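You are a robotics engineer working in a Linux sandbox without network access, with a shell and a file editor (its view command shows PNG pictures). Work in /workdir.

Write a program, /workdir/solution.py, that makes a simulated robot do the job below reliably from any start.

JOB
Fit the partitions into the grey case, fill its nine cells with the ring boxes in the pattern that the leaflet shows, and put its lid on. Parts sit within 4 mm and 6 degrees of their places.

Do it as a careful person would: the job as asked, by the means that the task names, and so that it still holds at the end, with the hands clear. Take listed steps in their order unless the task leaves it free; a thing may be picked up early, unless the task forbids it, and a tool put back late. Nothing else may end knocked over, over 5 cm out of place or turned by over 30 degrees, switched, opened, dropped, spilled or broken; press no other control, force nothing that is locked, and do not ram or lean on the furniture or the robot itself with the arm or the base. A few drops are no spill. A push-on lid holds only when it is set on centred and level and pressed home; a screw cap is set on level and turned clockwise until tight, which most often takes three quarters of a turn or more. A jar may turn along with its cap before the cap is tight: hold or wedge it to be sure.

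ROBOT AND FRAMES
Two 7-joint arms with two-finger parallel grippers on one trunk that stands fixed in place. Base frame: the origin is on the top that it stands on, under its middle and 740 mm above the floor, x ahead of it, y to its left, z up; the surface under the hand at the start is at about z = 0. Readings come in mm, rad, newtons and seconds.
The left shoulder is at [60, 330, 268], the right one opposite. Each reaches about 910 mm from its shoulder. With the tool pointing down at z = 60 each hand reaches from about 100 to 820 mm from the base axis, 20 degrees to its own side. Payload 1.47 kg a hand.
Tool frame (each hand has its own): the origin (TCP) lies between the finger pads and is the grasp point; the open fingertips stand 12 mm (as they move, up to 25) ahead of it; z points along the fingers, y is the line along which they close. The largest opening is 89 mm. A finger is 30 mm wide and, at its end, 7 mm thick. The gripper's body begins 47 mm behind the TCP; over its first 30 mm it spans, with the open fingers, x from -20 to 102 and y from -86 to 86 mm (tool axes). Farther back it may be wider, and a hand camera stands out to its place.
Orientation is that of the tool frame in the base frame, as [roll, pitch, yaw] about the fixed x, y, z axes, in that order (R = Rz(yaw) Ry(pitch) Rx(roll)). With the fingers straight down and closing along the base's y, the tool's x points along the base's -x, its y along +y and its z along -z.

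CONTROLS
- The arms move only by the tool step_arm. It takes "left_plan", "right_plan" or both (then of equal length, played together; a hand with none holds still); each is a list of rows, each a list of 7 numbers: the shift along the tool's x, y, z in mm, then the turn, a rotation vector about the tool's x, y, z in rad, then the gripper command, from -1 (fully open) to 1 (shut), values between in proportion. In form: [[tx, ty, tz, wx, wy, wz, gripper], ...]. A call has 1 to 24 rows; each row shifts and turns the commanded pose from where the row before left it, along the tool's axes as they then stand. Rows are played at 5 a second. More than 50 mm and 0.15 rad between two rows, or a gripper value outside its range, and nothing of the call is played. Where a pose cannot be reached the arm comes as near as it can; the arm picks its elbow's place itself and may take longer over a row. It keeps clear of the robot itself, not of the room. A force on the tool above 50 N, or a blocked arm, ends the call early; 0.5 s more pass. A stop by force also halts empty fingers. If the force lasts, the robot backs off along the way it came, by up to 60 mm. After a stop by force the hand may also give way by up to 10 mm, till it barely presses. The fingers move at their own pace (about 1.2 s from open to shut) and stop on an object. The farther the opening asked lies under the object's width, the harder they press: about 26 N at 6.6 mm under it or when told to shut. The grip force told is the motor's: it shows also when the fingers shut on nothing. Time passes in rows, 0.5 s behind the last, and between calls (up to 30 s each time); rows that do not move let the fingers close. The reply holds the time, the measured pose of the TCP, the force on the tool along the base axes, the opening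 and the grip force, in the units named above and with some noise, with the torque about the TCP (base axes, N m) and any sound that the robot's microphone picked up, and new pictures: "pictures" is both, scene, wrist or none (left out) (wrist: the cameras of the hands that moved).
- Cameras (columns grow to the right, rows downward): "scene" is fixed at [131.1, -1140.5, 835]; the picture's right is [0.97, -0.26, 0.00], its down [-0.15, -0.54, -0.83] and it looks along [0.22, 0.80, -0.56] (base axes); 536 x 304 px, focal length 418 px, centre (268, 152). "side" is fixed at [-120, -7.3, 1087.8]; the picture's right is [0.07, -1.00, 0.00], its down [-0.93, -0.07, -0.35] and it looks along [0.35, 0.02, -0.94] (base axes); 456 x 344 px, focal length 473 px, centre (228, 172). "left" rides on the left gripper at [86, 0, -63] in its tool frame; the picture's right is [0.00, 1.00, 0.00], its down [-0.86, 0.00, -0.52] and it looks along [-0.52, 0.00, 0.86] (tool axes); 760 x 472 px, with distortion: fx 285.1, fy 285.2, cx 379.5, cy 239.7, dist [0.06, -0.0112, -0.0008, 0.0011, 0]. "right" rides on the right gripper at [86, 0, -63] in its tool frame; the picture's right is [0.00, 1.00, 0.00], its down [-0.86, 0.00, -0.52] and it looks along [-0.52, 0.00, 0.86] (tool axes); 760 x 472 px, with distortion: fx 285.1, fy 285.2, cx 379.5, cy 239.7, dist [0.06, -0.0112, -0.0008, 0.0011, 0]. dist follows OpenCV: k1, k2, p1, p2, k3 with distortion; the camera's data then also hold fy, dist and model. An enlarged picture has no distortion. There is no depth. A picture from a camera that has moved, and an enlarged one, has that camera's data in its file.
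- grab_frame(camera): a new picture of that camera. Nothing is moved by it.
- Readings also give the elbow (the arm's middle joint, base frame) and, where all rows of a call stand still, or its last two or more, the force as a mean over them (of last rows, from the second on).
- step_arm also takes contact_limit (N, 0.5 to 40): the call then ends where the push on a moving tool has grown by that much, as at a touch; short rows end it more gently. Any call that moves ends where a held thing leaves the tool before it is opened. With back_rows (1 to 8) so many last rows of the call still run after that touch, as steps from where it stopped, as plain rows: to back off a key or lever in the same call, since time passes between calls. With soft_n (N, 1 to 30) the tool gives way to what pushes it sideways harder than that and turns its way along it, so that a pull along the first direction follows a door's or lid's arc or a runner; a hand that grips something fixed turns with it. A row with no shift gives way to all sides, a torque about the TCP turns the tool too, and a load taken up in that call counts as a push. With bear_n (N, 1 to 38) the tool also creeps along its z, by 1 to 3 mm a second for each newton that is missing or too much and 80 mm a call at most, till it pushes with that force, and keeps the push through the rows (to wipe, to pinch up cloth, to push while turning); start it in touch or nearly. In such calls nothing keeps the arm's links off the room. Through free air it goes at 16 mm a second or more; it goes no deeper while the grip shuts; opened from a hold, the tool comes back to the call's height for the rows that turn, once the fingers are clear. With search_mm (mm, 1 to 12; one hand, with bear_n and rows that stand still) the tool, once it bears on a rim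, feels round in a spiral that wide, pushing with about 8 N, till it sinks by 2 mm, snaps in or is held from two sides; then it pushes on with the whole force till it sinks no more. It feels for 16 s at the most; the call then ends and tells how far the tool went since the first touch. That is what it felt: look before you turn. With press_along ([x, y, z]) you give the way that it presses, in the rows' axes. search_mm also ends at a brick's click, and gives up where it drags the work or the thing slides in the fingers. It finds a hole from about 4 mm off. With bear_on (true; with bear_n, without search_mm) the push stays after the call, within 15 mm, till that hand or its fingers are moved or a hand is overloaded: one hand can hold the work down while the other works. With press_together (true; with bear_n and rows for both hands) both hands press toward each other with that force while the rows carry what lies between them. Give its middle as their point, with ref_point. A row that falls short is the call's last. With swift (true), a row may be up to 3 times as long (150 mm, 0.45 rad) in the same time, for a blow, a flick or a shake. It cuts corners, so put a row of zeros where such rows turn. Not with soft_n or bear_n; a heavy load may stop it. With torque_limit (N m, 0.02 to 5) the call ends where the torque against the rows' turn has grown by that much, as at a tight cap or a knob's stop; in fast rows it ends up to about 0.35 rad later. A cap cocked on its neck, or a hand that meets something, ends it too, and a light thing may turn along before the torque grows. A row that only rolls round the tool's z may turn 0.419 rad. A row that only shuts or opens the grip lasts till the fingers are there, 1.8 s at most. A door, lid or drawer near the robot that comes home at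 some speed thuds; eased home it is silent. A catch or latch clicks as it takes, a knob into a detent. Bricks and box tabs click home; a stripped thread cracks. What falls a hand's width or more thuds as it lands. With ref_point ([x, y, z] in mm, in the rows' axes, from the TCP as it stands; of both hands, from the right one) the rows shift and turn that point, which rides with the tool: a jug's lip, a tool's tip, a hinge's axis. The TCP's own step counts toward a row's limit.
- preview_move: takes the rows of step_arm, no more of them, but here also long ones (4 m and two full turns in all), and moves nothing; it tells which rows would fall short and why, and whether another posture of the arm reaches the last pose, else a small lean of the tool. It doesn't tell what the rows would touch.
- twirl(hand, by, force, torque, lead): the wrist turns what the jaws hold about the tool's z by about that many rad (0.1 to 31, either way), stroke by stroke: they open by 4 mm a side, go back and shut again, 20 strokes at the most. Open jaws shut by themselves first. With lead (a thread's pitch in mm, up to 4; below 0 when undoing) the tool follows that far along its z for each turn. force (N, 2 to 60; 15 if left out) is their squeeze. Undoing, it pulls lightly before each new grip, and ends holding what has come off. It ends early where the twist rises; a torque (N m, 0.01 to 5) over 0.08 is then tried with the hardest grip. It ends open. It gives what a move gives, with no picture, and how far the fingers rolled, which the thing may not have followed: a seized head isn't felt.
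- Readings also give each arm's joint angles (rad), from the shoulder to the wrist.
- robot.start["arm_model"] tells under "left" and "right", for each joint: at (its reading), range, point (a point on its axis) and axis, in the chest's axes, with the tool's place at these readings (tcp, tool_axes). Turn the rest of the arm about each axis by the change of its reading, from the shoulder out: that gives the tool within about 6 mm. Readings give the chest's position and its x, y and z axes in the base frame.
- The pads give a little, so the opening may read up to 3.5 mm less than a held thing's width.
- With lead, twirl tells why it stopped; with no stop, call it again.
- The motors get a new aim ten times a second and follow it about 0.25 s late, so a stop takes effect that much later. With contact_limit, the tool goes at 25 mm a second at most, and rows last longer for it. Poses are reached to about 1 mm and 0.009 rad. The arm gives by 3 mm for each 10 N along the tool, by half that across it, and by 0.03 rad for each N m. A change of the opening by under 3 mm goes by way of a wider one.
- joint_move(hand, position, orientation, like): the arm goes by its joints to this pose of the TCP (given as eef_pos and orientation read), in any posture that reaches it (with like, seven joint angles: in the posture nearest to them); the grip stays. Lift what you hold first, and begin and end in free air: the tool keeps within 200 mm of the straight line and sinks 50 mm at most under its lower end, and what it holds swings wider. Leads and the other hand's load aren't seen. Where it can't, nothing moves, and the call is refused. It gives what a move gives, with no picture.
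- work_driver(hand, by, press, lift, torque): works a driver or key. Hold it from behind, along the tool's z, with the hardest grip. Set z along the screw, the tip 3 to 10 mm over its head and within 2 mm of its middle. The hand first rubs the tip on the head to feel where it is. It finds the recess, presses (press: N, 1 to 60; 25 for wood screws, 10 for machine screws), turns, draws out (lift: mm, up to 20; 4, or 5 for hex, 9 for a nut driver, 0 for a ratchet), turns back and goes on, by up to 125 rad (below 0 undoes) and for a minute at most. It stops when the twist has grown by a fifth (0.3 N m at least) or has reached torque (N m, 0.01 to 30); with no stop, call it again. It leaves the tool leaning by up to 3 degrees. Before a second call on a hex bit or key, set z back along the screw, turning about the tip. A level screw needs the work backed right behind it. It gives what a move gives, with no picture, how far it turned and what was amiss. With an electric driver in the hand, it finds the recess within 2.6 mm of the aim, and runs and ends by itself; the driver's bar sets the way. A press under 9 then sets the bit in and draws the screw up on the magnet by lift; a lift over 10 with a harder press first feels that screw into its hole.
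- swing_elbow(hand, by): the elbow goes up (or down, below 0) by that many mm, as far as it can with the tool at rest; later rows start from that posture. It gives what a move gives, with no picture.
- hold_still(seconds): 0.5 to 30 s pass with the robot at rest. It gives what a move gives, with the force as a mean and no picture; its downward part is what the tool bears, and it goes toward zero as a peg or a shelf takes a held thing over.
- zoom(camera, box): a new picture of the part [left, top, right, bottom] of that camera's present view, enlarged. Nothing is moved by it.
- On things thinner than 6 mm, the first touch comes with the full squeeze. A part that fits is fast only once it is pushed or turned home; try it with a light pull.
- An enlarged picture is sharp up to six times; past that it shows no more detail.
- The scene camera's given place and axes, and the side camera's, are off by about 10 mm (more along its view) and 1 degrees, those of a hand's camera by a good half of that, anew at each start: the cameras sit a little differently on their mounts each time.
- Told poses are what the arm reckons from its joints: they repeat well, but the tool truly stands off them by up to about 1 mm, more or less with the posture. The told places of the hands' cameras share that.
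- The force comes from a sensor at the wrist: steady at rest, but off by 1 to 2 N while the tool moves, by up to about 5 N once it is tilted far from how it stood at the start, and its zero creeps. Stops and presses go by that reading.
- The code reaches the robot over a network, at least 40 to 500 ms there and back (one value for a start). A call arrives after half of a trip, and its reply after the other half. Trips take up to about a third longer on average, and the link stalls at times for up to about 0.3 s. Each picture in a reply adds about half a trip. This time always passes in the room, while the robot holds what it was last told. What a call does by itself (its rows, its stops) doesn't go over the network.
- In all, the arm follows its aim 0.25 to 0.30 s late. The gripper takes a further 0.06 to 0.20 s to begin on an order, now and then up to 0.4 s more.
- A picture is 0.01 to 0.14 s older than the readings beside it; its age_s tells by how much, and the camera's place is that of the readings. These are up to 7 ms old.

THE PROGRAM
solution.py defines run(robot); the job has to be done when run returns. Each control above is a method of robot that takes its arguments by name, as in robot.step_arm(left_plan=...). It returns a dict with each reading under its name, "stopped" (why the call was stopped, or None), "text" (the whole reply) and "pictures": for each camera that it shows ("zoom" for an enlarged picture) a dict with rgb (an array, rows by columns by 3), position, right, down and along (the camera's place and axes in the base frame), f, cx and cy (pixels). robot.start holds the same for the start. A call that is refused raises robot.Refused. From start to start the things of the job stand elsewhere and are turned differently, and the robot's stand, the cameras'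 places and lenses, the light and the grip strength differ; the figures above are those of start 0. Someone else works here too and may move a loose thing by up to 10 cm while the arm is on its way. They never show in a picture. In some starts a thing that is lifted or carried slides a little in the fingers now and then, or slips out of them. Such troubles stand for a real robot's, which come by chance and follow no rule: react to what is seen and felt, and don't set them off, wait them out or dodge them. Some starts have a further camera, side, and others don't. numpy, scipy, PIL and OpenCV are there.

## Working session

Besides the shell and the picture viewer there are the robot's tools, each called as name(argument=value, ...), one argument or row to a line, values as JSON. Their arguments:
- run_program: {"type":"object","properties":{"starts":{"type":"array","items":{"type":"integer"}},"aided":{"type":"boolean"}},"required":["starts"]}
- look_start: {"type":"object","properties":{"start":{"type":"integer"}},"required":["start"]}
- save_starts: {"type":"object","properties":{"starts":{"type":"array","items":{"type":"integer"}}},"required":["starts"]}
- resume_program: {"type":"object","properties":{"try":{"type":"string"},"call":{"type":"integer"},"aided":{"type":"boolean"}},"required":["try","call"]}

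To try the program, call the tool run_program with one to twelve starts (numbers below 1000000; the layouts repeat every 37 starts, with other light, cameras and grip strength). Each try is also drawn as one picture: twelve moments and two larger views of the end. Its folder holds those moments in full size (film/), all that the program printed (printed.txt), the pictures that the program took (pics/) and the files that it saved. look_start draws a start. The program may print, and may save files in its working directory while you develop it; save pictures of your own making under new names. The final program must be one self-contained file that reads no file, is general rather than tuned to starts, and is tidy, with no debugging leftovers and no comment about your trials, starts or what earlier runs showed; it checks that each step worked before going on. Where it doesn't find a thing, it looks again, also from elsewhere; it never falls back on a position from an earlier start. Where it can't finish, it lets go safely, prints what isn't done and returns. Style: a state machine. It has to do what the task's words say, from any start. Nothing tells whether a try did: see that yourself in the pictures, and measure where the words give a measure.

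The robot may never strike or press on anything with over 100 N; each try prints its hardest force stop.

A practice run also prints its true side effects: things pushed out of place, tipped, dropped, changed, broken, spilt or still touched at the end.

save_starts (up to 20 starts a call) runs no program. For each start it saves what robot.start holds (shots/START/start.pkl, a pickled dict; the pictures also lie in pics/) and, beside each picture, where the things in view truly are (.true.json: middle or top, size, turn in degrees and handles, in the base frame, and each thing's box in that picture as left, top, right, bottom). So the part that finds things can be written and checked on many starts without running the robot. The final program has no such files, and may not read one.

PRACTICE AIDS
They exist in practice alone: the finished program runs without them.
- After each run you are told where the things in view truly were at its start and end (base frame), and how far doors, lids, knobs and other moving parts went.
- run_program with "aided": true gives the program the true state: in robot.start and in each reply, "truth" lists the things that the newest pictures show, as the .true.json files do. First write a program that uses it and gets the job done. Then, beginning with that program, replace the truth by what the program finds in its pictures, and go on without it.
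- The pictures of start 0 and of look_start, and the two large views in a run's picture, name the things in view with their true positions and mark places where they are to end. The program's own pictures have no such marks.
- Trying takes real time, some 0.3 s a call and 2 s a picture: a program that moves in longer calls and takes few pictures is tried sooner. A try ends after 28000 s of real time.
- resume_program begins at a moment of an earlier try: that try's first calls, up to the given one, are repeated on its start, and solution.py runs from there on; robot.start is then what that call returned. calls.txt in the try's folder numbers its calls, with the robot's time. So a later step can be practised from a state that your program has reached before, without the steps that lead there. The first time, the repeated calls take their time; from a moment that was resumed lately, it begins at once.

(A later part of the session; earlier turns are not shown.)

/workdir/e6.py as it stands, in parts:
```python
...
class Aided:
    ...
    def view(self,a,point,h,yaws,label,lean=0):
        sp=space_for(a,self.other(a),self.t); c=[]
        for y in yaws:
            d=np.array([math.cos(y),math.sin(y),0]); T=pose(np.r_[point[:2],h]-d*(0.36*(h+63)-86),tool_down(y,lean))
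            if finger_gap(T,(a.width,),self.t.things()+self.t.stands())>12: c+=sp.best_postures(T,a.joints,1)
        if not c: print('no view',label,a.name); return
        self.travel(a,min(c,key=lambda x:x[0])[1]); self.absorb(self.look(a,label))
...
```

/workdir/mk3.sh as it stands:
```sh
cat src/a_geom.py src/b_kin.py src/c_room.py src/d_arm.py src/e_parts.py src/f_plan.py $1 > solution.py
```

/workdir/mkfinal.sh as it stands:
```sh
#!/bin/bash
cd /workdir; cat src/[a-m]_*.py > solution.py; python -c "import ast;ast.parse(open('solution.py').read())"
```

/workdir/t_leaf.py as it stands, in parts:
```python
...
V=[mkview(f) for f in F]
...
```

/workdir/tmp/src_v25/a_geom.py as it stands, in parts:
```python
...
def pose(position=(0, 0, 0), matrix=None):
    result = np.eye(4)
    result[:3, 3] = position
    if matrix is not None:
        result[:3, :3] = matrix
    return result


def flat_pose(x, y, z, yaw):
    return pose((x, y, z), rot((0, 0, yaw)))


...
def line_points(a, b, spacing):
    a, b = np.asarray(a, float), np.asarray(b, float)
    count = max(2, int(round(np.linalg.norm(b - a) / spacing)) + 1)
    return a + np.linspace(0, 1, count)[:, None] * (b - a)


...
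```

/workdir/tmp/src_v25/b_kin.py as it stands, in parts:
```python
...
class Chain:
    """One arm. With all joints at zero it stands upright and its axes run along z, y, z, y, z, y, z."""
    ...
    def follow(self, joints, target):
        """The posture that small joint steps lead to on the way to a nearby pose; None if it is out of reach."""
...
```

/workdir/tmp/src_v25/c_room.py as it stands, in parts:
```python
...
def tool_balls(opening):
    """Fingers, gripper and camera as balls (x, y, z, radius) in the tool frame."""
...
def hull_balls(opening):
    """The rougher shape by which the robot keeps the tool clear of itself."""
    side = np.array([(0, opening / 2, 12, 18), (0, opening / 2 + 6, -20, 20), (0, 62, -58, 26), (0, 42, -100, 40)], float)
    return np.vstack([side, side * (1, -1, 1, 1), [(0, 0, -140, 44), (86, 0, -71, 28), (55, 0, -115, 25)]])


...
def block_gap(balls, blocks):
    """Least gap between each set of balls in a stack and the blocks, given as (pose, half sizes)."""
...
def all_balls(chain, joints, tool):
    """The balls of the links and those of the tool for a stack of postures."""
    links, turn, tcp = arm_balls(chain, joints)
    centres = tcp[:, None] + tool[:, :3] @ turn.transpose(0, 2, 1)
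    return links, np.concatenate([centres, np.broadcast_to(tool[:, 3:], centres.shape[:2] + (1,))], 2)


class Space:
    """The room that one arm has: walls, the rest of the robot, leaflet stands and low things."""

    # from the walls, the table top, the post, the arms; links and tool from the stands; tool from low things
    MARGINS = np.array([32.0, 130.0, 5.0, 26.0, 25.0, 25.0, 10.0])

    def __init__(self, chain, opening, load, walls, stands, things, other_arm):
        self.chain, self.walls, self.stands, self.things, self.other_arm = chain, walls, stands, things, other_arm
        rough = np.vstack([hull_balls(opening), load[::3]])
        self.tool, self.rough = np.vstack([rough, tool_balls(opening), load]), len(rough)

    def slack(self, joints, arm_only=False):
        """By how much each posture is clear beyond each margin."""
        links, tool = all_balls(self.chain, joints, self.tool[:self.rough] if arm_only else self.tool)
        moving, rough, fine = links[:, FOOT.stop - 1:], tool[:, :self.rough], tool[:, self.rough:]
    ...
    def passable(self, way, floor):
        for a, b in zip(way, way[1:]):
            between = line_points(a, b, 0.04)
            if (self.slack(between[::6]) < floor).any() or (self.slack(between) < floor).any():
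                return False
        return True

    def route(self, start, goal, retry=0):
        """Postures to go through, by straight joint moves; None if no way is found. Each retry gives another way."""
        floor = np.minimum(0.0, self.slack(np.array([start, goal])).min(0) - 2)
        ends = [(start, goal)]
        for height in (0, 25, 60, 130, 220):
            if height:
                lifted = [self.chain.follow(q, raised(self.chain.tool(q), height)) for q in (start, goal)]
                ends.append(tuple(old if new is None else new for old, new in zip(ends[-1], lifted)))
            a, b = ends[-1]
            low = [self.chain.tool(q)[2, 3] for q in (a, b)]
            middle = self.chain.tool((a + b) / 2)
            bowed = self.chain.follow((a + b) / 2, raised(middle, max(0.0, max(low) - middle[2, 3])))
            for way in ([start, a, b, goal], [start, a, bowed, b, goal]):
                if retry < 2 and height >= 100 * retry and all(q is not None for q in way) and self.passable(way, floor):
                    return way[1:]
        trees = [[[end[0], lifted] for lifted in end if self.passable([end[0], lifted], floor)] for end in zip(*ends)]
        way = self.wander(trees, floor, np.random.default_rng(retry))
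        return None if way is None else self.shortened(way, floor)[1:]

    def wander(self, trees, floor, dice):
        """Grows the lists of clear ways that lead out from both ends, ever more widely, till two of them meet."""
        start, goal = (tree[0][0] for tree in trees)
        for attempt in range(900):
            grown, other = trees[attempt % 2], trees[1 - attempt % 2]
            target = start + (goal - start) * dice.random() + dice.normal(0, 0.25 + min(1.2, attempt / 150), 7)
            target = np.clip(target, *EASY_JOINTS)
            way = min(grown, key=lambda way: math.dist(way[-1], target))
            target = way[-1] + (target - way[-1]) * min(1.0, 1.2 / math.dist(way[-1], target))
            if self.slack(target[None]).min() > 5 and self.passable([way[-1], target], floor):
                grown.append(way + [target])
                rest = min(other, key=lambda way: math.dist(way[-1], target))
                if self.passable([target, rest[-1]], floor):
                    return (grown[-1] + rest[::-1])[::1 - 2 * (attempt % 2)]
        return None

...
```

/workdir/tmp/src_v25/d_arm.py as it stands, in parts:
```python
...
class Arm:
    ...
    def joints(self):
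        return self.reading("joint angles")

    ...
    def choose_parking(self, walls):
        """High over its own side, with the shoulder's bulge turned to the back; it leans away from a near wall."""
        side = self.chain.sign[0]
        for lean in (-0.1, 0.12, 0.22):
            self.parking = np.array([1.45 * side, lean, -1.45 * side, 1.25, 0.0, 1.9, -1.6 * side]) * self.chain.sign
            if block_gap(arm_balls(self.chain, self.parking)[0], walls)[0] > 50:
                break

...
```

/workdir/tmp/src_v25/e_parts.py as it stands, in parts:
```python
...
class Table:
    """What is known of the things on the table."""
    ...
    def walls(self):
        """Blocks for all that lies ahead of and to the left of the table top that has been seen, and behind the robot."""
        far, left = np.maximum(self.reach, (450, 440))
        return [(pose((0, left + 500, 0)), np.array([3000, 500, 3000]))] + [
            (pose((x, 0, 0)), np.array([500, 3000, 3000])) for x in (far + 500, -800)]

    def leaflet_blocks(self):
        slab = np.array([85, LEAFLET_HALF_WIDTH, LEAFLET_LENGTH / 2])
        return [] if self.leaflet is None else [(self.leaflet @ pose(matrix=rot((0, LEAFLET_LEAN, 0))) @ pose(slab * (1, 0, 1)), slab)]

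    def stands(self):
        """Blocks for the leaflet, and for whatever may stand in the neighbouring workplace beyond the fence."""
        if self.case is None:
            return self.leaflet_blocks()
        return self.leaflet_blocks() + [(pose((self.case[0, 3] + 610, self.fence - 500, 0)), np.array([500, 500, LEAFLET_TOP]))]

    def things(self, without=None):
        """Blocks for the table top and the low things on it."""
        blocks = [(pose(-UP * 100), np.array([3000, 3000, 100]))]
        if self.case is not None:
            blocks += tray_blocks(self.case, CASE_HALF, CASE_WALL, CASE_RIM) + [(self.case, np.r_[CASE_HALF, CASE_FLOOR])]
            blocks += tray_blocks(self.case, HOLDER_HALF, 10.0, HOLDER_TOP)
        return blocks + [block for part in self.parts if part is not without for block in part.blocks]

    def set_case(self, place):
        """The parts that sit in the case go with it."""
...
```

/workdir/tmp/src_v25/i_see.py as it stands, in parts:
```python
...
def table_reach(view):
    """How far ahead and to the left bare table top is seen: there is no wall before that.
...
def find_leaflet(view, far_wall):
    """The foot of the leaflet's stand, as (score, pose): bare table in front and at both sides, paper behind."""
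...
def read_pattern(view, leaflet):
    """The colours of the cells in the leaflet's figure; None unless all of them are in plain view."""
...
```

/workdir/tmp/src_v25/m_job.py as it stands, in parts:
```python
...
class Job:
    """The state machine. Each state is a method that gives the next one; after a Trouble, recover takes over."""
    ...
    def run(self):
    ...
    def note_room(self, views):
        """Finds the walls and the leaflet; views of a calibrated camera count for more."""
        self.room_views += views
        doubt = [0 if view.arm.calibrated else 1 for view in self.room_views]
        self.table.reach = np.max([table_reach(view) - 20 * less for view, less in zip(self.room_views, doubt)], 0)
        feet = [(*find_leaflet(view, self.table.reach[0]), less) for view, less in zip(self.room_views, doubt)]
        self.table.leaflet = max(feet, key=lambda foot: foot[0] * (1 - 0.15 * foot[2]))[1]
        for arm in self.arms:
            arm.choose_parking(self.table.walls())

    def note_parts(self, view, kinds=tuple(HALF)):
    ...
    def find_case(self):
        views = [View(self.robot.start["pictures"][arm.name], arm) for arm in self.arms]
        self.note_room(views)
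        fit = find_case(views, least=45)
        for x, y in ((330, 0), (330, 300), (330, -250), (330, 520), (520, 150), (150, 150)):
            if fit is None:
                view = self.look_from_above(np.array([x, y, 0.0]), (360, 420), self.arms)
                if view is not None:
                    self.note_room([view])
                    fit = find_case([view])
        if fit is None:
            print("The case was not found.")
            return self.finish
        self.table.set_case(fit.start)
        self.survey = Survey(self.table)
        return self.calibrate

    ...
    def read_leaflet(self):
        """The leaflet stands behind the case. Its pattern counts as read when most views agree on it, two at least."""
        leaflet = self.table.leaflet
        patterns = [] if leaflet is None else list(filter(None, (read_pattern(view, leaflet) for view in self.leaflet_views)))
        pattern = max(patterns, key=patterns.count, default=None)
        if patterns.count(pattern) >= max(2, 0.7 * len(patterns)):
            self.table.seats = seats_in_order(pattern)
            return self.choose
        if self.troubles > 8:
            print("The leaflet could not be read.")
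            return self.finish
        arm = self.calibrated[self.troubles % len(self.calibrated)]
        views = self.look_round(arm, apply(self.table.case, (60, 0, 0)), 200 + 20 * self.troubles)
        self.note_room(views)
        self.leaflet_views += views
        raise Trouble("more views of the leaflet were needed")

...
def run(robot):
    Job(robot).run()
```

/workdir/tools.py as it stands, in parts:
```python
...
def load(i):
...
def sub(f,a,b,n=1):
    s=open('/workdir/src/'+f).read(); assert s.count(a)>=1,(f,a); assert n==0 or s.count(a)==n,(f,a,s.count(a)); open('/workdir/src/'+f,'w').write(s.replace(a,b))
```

View /workdir/tmp/cmp.png

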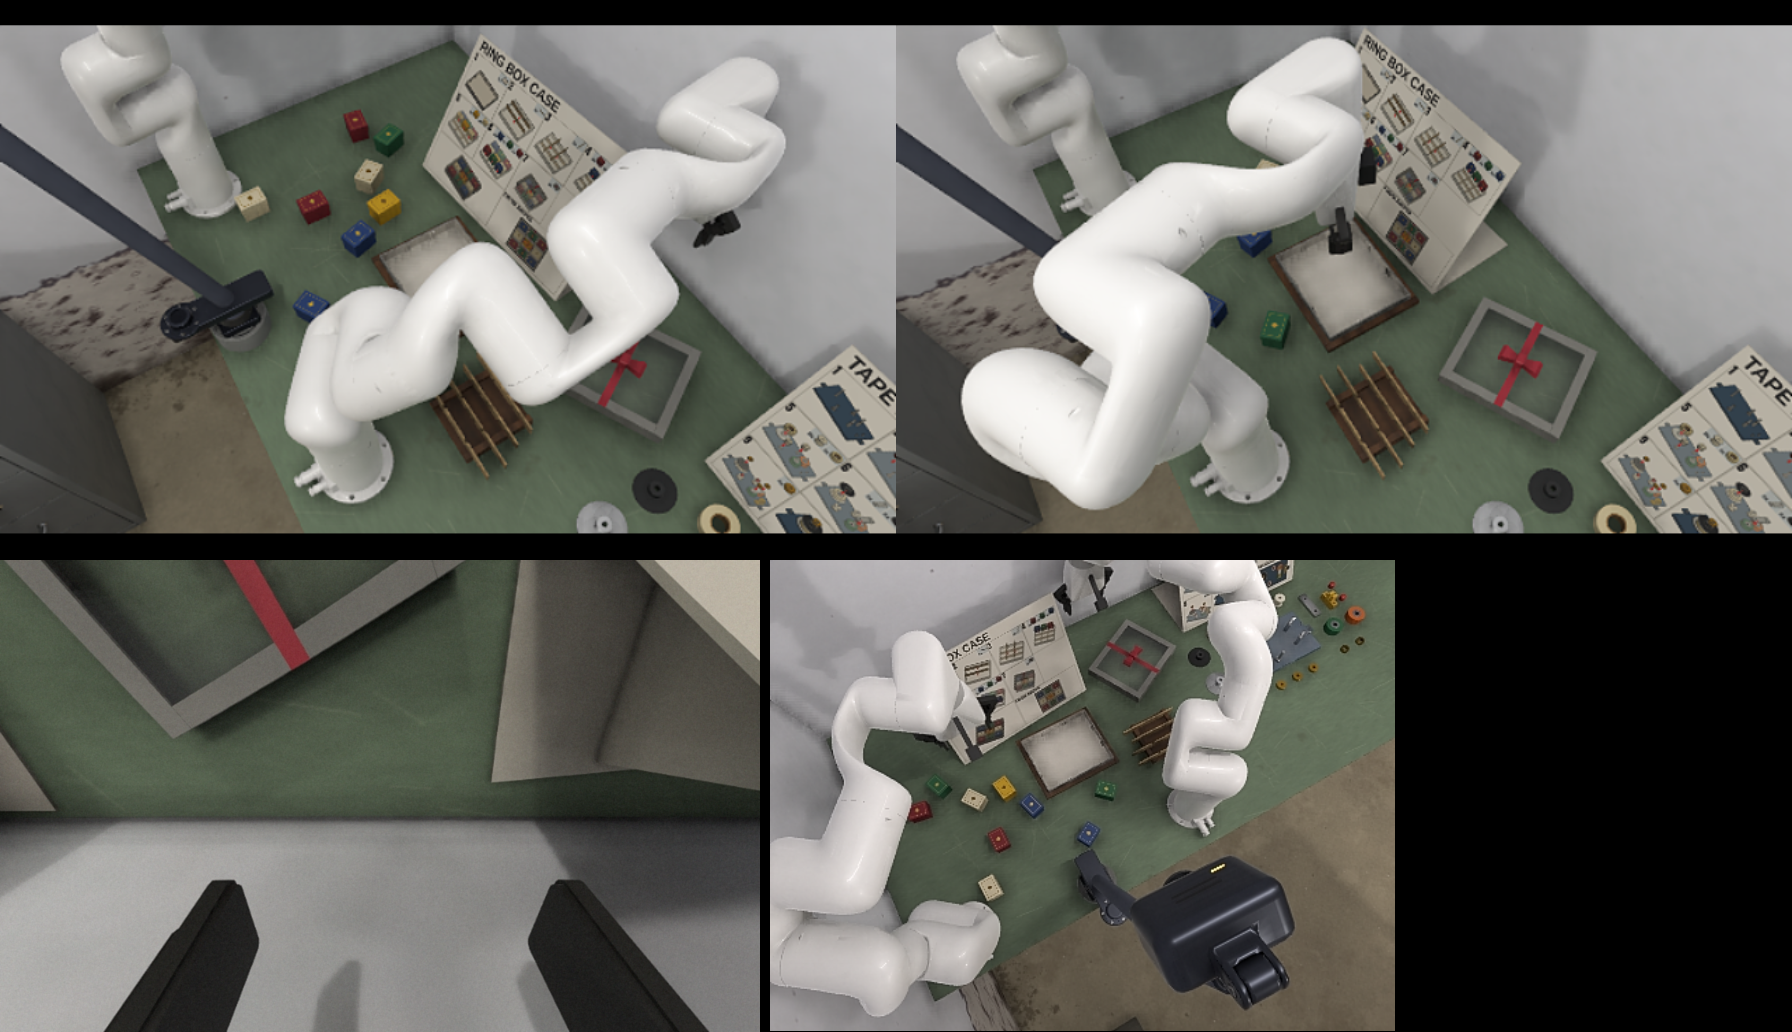

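```bash
cd /workdir && python - <<'EOF'
from tools import sub
sub('c_room.py','''    MARGINS = np.array([32.0, 130.0, 5.0, 26.0, 25.0, 25.0, 10.0])
''','''    MARGINS = np.array([32.0, 130.0, 5.0, 26.0, 25.0, 25.0, 10.0])
    FROM_STANDS = np.array([0, 0, 0, 0, 1, 1, 0], bool)
''')
sub('c_room.py','''        """Postures to go through, by straight joint moves; None if no way is found. Each retry gives another way."""
        floor = np.minimum(0.0, self.slack(np.array([start, goal])).min(0) - 2)
        ends = [(start, goal)]
''','''        """Postures to go through, by straight joint moves; None if no way is found. Each retry gives another way.

        A way may cut the margins as much as its ends do, but it rises clear of a stand before it goes sideways."""
        floor = np.minimum(0.0, self.slack(np.array([start, goal])).min(0) - 2)
        ends, highest = [(start, goal)], None
''')
sub('c_room.py','''and self.passable(way, floor):
                    return way[1:]
        trees =''','''and self.passable(way, floor):
                    highest = way[1:]
                    if not floor[self.FROM_STANDS].any() or self.passable(way[1:-1], floor * ~self.FROM_STANDS):
                        return highest
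        if highest is not None:
            return highest
        trees =''')
sub('m_job.py','''        doubt = [0 if view.arm.calibrated else 1 for view in self.room_views]
        self.table.reach = np.max([table_reach(view) - 20 * less for view, less in zip(self.room_views, doubt)], 0)
        feet = [(*find_leaflet(view, self.table.reach[0]), less) for view, less in zip(self.room_views, doubt)]
        self.table.leaflet = max(feet, key=lambda foot: foot[0] * (1 - 0.15 * foot[2]))[1]
        for arm in self.arms:
            arm.choose_parking(self.table.walls())
''','''        self.table.reach = np.max([table_reach(view) - (0 if view.arm.calibrated else 20) for view in self.room_views], 0)
        self.note_leaflet(self.room_views)
        for arm in self.arms:
            arm.choose_parking(self.table.walls())

    def note_leaflet(self, views):
        feet = [(*find_leaflet(view, self.table.reach[0]), 1 if view.arm.calibrated else 0.85) for view in views]
        feet = [(score * trust, foot) for score, foot, trust in feet if foot is not None]
        if feet:
            self.table.leaflet = max(feet, key=lambda foot: foot[0])[1]
''')
sub('m_job.py','''        """The leaflet stands behind the case. Its pattern counts as read when most views agree on it, two at least."""''',
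'''        """The leaflet stands behind the case. Its pattern counts as read when most views agree on it, two at least.

        If it can't be read, it may have been moved: it is then found anew, from fresh views alone."""''')
sub('m_job.py','''        self.note_room(views)
        self.leaflet_views += views
        raise''','''        self.note_leaflet(views)
        self.leaflet_views += views
        raise''')
EOF
cat > t_route.py <<'EOF'
from dev import *
# start gaps to the leaflet in every layout
for i in list(range(37))+[950505]:
    s,T=load(i)
    lf=[x for x in T if x['name']=='case leaflet']
    if not lf: print(i,'no leaflet truth'); continue
    yaw=math.radians(lf[0]['yaw']+90); c=np.array(lf[0]['centre'])
    t=Table(); t.leaflet=flat_pose(c[0]-96*math.cos(yaw),c[1]-96*math.sin(yaw),0,yaw)
    out=[]
    for h in('left','right'):
        ch=Chain(s['arm_model'][h],s['chest position'])
        links,tool=all_balls(ch,np.array(s[h+'_joint angles']),np.vstack([hull_balls(88.8),tool_balls(88.8)]))
        out.append(round(float(block_gap(tool[:,len(hull_balls(88.8)):],t.leaflet_blocks())[0])))
    if min(out)<70: print(i,out,s['left_eef_pos'],s['right_eef_pos'])
s,T=load(950505)
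ch=Chain(s['arm_model']['right'],s['chest position']); cl=Chain(s['arm_model']['left'],s['chest position'])
t=Table(); t.leaflet=flat_pose(486.3,-59.8,0,math.radians(6)); t.reach=np.array([723.6,456.4]); t.set_case(flat_pose(358.3,-114,0,0))
other=np.vstack([p[0] for p in all_balls(cl,np.array([1.435, 0.176, -1.384, 1.255, -0.045, 1.897, -1.56]),hull_balls(88.8))])
sp=Space(ch,88.8,np.zeros((0,4)),t.walls(),t.stands(),t.things(),other)
a=np.array(s['right_joint angles']); b=np.array([0.354, -0.66, 0.127, 2.517, 0.082, 1.281, -2.363])
print(sp.slack(np.array([a,b])))
way=sp.route(a,b)
for p,q in zip([a]+way,way): print(ch.tool(q)[:3,3], sp.slack(line_points(p,q,0.02)).min(0) if np.abs(p-q).max()>0 else '')
EOF
python t_route.py
cat > t_leaf2.py <<'EOF'
exec(open('t_leaf.py').read().split("true=")[0])
reach=np.max([table_reach(v) for v in V[:6]],0)
for k in range(10,len(V)-3,4):
    feet=[find_leaflet(v,reach[0]) for v in V[k:k+4]]
    s,p=max(feet,key=lambda f:f[0])
    print(k,p[:2,3],[''.join(c[0] for c in r) if r else None for r in (read_pattern(v,p) for v in V[2:k+4])].count('bgrcycrgb'), set(read_pattern(v,p) for v in V[2:k+4]).__len__())
    if k>20: break
EOF
python t_leaf2.py
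```

```text
20 no leaflet truth
950505 [232, 4] [376.2, 108.4, 340.9] [665.1, -330.0, 179.0]
[[-17.58 138.1  229.83 112.42  40.59 -34.39 154.75]
 [140.58 138.1  192.48 111.32 305.87 229.17 210.76]]
[ 665.26 -330.18  239.32] [-18.68 138.1  228.7  108.03  40.59 -34.39 154.75]
[ 494.89 -210.46  321.2 ] [-17.58 138.1  202.4  104.    83.09 -34.38 214.75]
[ 312.46 -187.7   321.2 ] [141.   138.1  192.47 104.   193.48 107.86 261.76]
[ 312.46 -187.7   261.2 ] [140.58 138.1  192.47 105.69 305.87 229.17 210.76]
{'left': array([0.99, 1.  , 1.05], dtype=float32), 'right': array([0.98, 1.  , 1.06], dtype=float32)} {'right': array([0.98, 1.  , 1.06], dtype=float32), 'left': array([0.99, 1.  , 1.05], dtype=float32)}
10 [471.26  -9.81] 10 2
14 [468.4   -1.66] 14 2
18 [472.26  -8.16] 18 2
22 [470.44  -6.76] 22 2
```

```bash
cd /workdir && python - <<'EOF'
from tools import sub
sub('c_room.py','''        if highest is not None:
            return highest
        trees =''','''        away = self.backed_off(start, floor)
        onward = None if away is None else self.route(away, goal, retry)
        if onward or highest:
            return [away] + onward if onward else highest
        trees =''')
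sub('c_room.py','''but it rises clear of a stand before it goes sideways."""''','''but it gets clear of a stand before it goes past it."""''')
sub('c_room.py','''    def wander(self''','''    def backed_off(self, start, floor):
        """From a posture within the margin of a stand, the near one that leaves it soonest; otherwise None."""
        def slack(joints):
            return self.slack(joints[None])[0, self.FROM_STANDS].min()

        shifts = itertools.product((-70, 0), (-70, 0, 70), (0, 70)) if slack(start) < 0 else ()
        near = [self.chain.follow(start, pose(shift) @ self.chain.tool(start)) for shift in shifts]
        near = [q for q in near if q is not None and slack(q) > 2 and self.passable([start, q], floor)]
        return max(near, key=lambda q: slack(0.75 * start + 0.25 * q), default=None)

    def wander(self''')
EOF
python t_route.py; sed -n '/def follow/,/^$/p' src/b_kin.py
```

```text
20 no leaflet truth
950505 [232, 4] [376.2, 108.4, 340.9] [665.1, -330.0, 179.0]
[[-17.58 138.1  229.83 112.42  40.59 -34.39 154.75]
 [140.58 138.1  192.48 111.32 305.87 229.17 210.76]]
[ 595.27 -400.18  249.32] [-17.58 138.1  229.83 111.68  40.59 -34.39 154.75]
[ 595.27 -400.18  249.32] 
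[ 312.46 -187.7   261.2 ] [ 52.42 138.1  192.47 111.32 103.93   9.52 181.43]
[ 312.46 -187.7   261.2 ] 
    def follow(self, joints, target):
        """The posture that small joint steps lead to on the way to a nearby pose; None if it is out of reach."""
        joints = np.array(joints, float)
        for _ in range(40):
            links, elbow, wrist, tcp = (part[0] for part in self.forward(joints))
            error = np.r_[(target[:3, 3] - tcp) / 300, rotvec(target[:3, :3] @ (links[6] @ self.mount).T)]
            size = np.linalg.norm(error)
            if size < 2e-4:
                return joints
            axes = np.array([links[i][:, 2 - i % 2] for i in range(7)]) * self.sign[:, None]
            levers = tcp - np.array([self.shoulder] * 3 + [elbow, wrist, wrist, tcp])
            jacobian = np.hstack([np.cross(axes, levers) / 300, axes]).T
            joints += jacobian.T @ np.linalg.solve(jacobian @ jacobian.T + 1e-4 * np.eye(6), error * min(1, 0.12 / size))
            if (joints < self.low).any() or (joints > self.high).any():
                break
        return None
```

save_starts(
  starts=[800000,800001,800002,800003,800004,800005,800006,800007,800008,800009,800010,800011,800012,800013,800014,800015,800016,800017,800018,800019],
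)

```text
shots/800000: start.pkl, pics/000_scene.true.json, pics/000_right.true.json, pics/000_left.true.json, pics/000_side.true.json
shots/800001: start.pkl, pics/000_scene.true.json, pics/000_right.true.json, pics/000_left.true.json, pics/000_side.true.json
shots/800002: start.pkl, pics/000_scene.true.json, pics/000_right.true.json, pics/000_left.true.json, pics/000_side.true.json
shots/800003: start.pkl, pics/000_scene.true.json, pics/000_right.true.json, pics/000_left.true.json, pics/000_side.true.json
shots/800004: start.pkl, pics/000_scene.true.json, pics/000_right.true.json, pics/000_left.true.json, pics/000_side.true.json
shots/800005: start.pkl, pics/000_scene.true.json, pics/000_right.true.json, pics/000_left.true.json, pics/000_side.true.json
shots/800006: start.pkl, pics/000_scene.true.json, pics/000_right.true.json, pics/000_left.true.json, pics/000_side.true.json
shots/800007: start.pkl, pics/000_scene.true.json, pics/000_right.true.json, pics/000_left.true.json, pics/000_side.true.json
shots/800008: start.pkl, pics/000_scene.true.json, pics/000_right.true.json, pics/000_left.true.json, pics/000_side.true.json
shots/800009: start.pkl, pics/000_scene.true.json, pics/000_right.true.json, pics/000_left.true.json, pics/000_side.true.json
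shots/800010: start.pkl, pics/000_scene.true.json, pics/000_right.true.json, pics/000_left.true.json, pics/000_side.true.json
shots/800011: start.pkl, pics/000_scene.true.json, pics/000_right.true.json, pics/000_left.true.json, pics/000_side.true.json
shots/800012: start.pkl, pics/000_scene.true.json, pics/000_right.true.json, pics/000_left.true.json, pics/000_side.true.json
shots/800013: start.pkl, pics/000_scene.true.json, pics/000_right.true.json, pics/000_left.true.json, pics/000_side.true.json
shots/800014: start.pkl, pics/000_scene.true.json, pics/000_right.true.json, pics/000_left.true.json, pics/000_side.true.json
shots/800015: start.pkl, pics/000_scene.true.json, pics/000_right.true.json, pics/000_left.true.json, pics/000_side.true.json
shots/800016: start.pkl, pics/000_scene.true.json, pics/000_right.true.json, pics/000_left.true.json, pics/000_side.true.json
shots/800017: start.pkl, pics/000_scene.true.json, pics/000_right.true.json, pics/000_left.true.json, pics/000_side.true.json
shots/800018: start.pkl, pics/000_scene.true.json, pics/000_right.true.json, pics/000_left.true.json, pics/000_side.true.json
shots/800019: start.pkl, pics/000_scene.true.json, pics/000_right.true.json, pics/000_left.true.json, pics/000_side.true.json
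```

save_starts(
  starts=[800020,800021,800022,800023,800024,800025,800026,800027,800028,800029,800030,800031,800032,800033,800034,800035,800036,800037,800038,800039],
)

```text
shots/800020: start.pkl, pics/000_scene.true.json, pics/000_right.true.json, pics/000_left.true.json, pics/000_side.true.json
shots/800021: start.pkl, pics/000_scene.true.json, pics/000_right.true.json, pics/000_left.true.json, pics/000_side.true.json
shots/800022: start.pkl, pics/000_scene.true.json, pics/000_right.true.json, pics/000_left.true.json, pics/000_side.true.json
shots/800023: start.pkl, pics/000_scene.true.json, pics/000_right.true.json, pics/000_left.true.json, pics/000_side.true.json
shots/800024: start.pkl, pics/000_scene.true.json, pics/000_right.true.json, pics/000_left.true.json, pics/000_side.true.json
shots/800025: start.pkl, pics/000_scene.true.json, pics/000_right.true.json, pics/000_left.true.json, pics/000_side.true.json
shots/800026: start.pkl, pics/000_scene.true.json, pics/000_right.true.json, pics/000_left.true.json, pics/000_side.true.json
shots/800027: start.pkl, pics/000_scene.true.json, pics/000_right.true.json, pics/000_left.true.json, pics/000_side.true.json
shots/800028: start.pkl, pics/000_scene.true.json, pics/000_right.true.json, pics/000_left.true.json, pics/000_side.true.json
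shots/800029: start.pkl, pics/000_scene.true.json, pics/000_right.true.json, pics/000_left.true.json, pics/000_side.true.json
shots/800030: start.pkl, pics/000_scene.true.json, pics/000_right.true.json, pics/000_left.true.json, pics/000_side.true.json
shots/800031: start.pkl, pics/000_scene.true.json, pics/000_right.true.json, pics/000_left.true.json, pics/000_side.true.json
shots/800032: start.pkl, pics/000_scene.true.json, pics/000_right.true.json, pics/000_left.true.json, pics/000_side.true.json
shots/800033: start.pkl, pics/000_scene.true.json, pics/000_right.true.json, pics/000_left.true.json, pics/000_side.true.json
shots/800034: start.pkl, pics/000_scene.true.json, pics/000_right.true.json, pics/000_left.true.json, pics/000_side.true.json
shots/800035: start.pkl, pics/000_scene.true.json, pics/000_right.true.json, pics/000_left.true.json, pics/000_side.true.json
shots/800036: start.pkl, pics/000_scene.true.json, pics/000_right.true.json, pics/000_left.true.json, pics/000_side.true.json
shots/800037: start.pkl, pics/000_scene.true.json, pics/000_right.true.json, pics/000_left.true.json, pics/000_side.true.json
shots/800038: start.pkl, pics/000_scene.true.json, pics/000_right.true.json, pics/000_left.true.json, pics/000_side.true.json
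shots/800039: start.pkl, pics/000_scene.true.json, pics/000_right.true.json, pics/000_left.true.json, pics/000_side.true.json
```

```bash
cd /workdir && sed -n 1,20p src/m_job.py && sed -n '/    def recover/,$p' src/m_job.py && python - <<'EOF'
import pickle
s=pickle.load(open('/workdir/shots/950505/start.pkl','rb')); print(list(s))
EOF
```

```text
# ---------------------------------------------------------------- the job

CLEARANCE = 9.0
DRAG_LAG = 7.0  # how far a dragged part stays behind the fingertips
BARRED = 12  # a pick that the robot's guard forbids counts as so many failures
IN_HOLDER = np.array([1.2, 1.2, 1.2, 0.003, 0.003, 0.006])


class Job:
    """The state machine. Each state is a method that gives the next one; after a Trouble, recover takes over."""

    def __init__(self, robot):
        readings = dict(robot.start)
        self.robot = robot
        self.arms = [Arm(robot, name, readings) for name in ("right", "left")]  # the one in use comes first
        self.table = Table()
        self.survey = None
        self.room_views, self.leaflet_views = [], []
    def recover(self):
        """Frees the hand: a part that is still held goes back to where it was taken from, a lost one is looked for."""
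        if not self.table.seats:
            return self.read_leaflet if self.calibrated else self.calibrate if self.survey else self.find_case
        arm, transfer = self.arm, self.transfer
        if transfer is not None:
            self.seat.tries += 1
            self.shunned += [transfer.attempt] * (3 if self.stuck else 1)
        if self.held is not None and arm.width < 0.4 * transfer.grasp.width:
            for point in line_points(transfer.origin[:3, 3], arm.pose[:3, 3], 80):
                self.survey.suspect(point)
            transfer.part.pose = transfer.origin
            self.lose(transfer.part)
            self.held, arm.load = None, arm.load[:0]
        if self.held is not None:
            self.put_back()
        elif arm.pose[2, 3] < 100:
            if transfer is not None and arm.opening < transfer.grasp.width:
                arm.grip(transfer.grasp.opening)
            arm.glide(raised(arm.aim, 125 - arm.pose[2, 3]), step=15)
        return self.choose

    def put_back(self):
        arm, transfer = self.arm, self.transfer
        if np.linalg.norm((arm.pose @ self.held - transfer.origin)[:2, 3]) > 15:
            arm.glide(raised(arm.aim, max(5, 115 - arm.pose[2, 3])), step=10)
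            self.travel(arm, transfer.over_part)
        over = raised(transfer.origin, min(40, (arm.pose @ self.held - transfer.origin)[2, 3]))
        gap = self.lower(over, transfer.origin, limit=5)
        self.let_go()
        if gap > 3:
            self.lose(transfer.part)

    def finish(self):
        if self.held is not None:
            if self.troubles > 41:
                self.lower(levelled(self.arm.pose @ self.held, self.transfer.part.half[2]), limit=5)
                self.let_go()
            else:
                self.put_back()
        for arm in self.arms:
            self.park(arm)
        return None


def run(robot):
    Job(robot).run()
['stopped', 'text', 't', 'left_eef_pos', 'left_orientation', 'left_contact_force', 'left_wrist_torque', 'left_grip_width', 'left_grip_force', 'left_joint angles', 'left_elbow', 'right_eef_pos', 'right_orientation', 'right_contact_force', 'right_wrist_torque', 'right_grip_width', 'right_grip_force', 'right_joint angles', 'right_elbow', 'chest position', 'chest axes', 'pictures', 'arm_model']
```

```bash
cd /workdir && cat > t_first.py <<'EOF'
from dev import *
import contextlib,io
class Stop(BaseException): pass
class Fake:
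    class Refused(Exception): pass
    def __init__(f,s,blocks):
        f.start=s; f.q={h:np.array(s[h+'_joint angles']) for h in('left','right')}; f.ch={h:Chain(s['arm_model'][h],s['chest position']) for h in f.q}
        f.blocks=blocks; f.gap={h:f.g(h,f.q[h][None]) for h in f.q}; f.gap0=dict(f.gap); f.n=0
    def g(f,h,Q):
        links,tool=all_balls(f.ch[h],Q,tool_balls(88.8))
        return round(float(block_gap(np.concatenate([links[:,6:],tool],1),f.blocks).min()))
    def joint_move(f,hand,position,like,orientation):
        f.n+=1
        f.gap[hand]=min(f.gap[hand],f.g(hand,line_points(f.q[hand],np.array(like),0.02))); f.q[hand]=np.array(like)
        return {hand+'_eef_pos':position,hand+'_orientation':orientation,hand+'_joint angles':like,'stopped':None}
    def grab_frame(f,**k): raise Stop
S=[int(x) for x in sys.argv[1:]]
for i in S:
    s,T=load(i)
    lf=[x for x in T if x['name']=='case leaflet']
    if not lf: lf=[x for x in load(i%37)[1] if x['name']=='case leaflet']
    if not lf: print(i,'no truth'); continue
    yaw=math.radians(lf[0]['yaw']+90); c=np.array(lf[0]['centre'])
    t=Table(); t.leaflet=flat_pose(c[0]-96*math.cos(yaw),c[1]-96*math.sin(yaw),0,yaw)
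    f=Fake(s,t.leaflet_blocks()); job=Job(f); buf=io.StringIO()
    try:
        with contextlib.redirect_stdout(buf): job.run()
    except Stop: pass
    L=job.table.leaflet
    err=None if L is None else np.round(L[:2,3]-t.leaflet[:2,3])
    flag=min(f.gap.values())<45 or L is None or np.abs(err).max()>35 or buf.getvalue()
    print('!' if flag else 'ok',i,i%37,'start',list(f.gap0.values()),'way',list(f.gap.values()),'err',err,'case',job.table.case is not None,f.n,buf.getvalue()[:80],flush=True)
EOF
(timeout 150 python t_first.py 950505 $(seq 800000 800039) > tmp/f1.txt 2>&1 &  timeout 150 python t_first.py $(seq 0 36) > tmp/f2.txt 2>&1; wait); grep -hv '^ok' tmp/f1.txt tmp/f2.txt; grep -c '^ok' tmp/f1.txt tmp/f2.txt
```

```text
! 950505 12 start [232, 4] way [134, 4] err [ -6. -14.] case True 3 
800034 no truth
20 no truth
tmp/f1.txt:39
tmp/f2.txt:36
```

```bash
cd /workdir && ./mkfinal.sh; python -m pyflakes solution.py; rm -rf tmp/src_v26; cp -r src tmp/src_v26; cp solution.py tmp/solution_v26.py; diff tmp/solution_v25.py solution.py; tail -4 solution.py
```

```text
306a307
>     FROM_STANDS = np.array([0, 0, 0, 0, 1, 1, 0], bool)
358c359,361
<         """Postures to go through, by straight joint moves; None if no way is found. Each retry gives another way."""
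---
>         """Postures to go through, by straight joint moves; None if no way is found. Each retry gives another way.
> 
>         A way may cut the margins as much as its ends do, but it gets clear of a stand before it goes past it."""
360c363
<         ends = [(start, goal)]
---
>         ends, highest = [(start, goal)], None
371c374,380
<                     return way[1:]
---
>                     highest = way[1:]
>                     if not floor[self.FROM_STANDS].any() or self.passable(way[1:-1], floor * ~self.FROM_STANDS):
>                         return highest
>         away = self.backed_off(start, floor)
>         onward = None if away is None else self.route(away, goal, retry)
>         if onward or highest:
>             return [away] + onward if onward else highest
375a385,394
>     def backed_off(self, start, floor):
>         """From a posture within the margin of a stand, the near one that leaves it soonest; otherwise None."""
>         def slack(joints):
>             return self.slack(joints[None])[0, self.FROM_STANDS].min()
> 
>         shifts = itertools.product((-70, 0), (-70, 0, 70), (0, 70)) if slack(start) < 0 else ()
>         near = [self.chain.follow(start, pose(shift) @ self.chain.tool(start)) for shift in shifts]
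>         near = [q for q in near if q is not None and slack(q) > 2 and self.passable([start, q], floor)]
>         return max(near, key=lambda q: slack(0.75 * start + 0.25 * q), default=None)
> 
1879,1882c1898,1899
<         doubt = [0 if view.arm.calibrated else 1 for view in self.room_views]
<         self.table.reach = np.max([table_reach(view) - 20 * less for view, less in zip(self.room_views, doubt)], 0)
<         feet = [(*find_leaflet(view, self.table.reach[0]), less) for view, less in zip(self.room_views, doubt)]
<         self.table.leaflet = max(feet, key=lambda foot: foot[0] * (1 - 0.15 * foot[2]))[1]
---
>         self.table.reach = np.max([table_reach(view) - (0 if view.arm.calibrated else 20) for view in self.room_views], 0)
>         self.note_leaflet(self.room_views)
1885a1903,1908
>     def note_leaflet(self, views):
>         feet = [(*find_leaflet(view, self.table.reach[0]), 1 if view.arm.calibrated else 0.85) for view in views]
>         feet = [(score * trust, foot) for score, foot, trust in feet if foot is not None]
>         if feet:
>             self.table.leaflet = max(feet, key=lambda foot: foot[0])[1]
> 
2038c2061,2063
<         """The leaflet stands behind the case. Its pattern counts as read when most views agree on it, two at least."""
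---
>         """The leaflet stands behind the case. Its pattern counts as read when most views agree on it, two at least.
> 
>         If it can't be read, it may have been moved: it is then found anew, from fresh views alone."""
2050c2075
<         self.note_room(views)
---
>         self.note_leaflet(views)


def run(robot):
    Job(robot).run()
python3.13: No module named pyflakes
```

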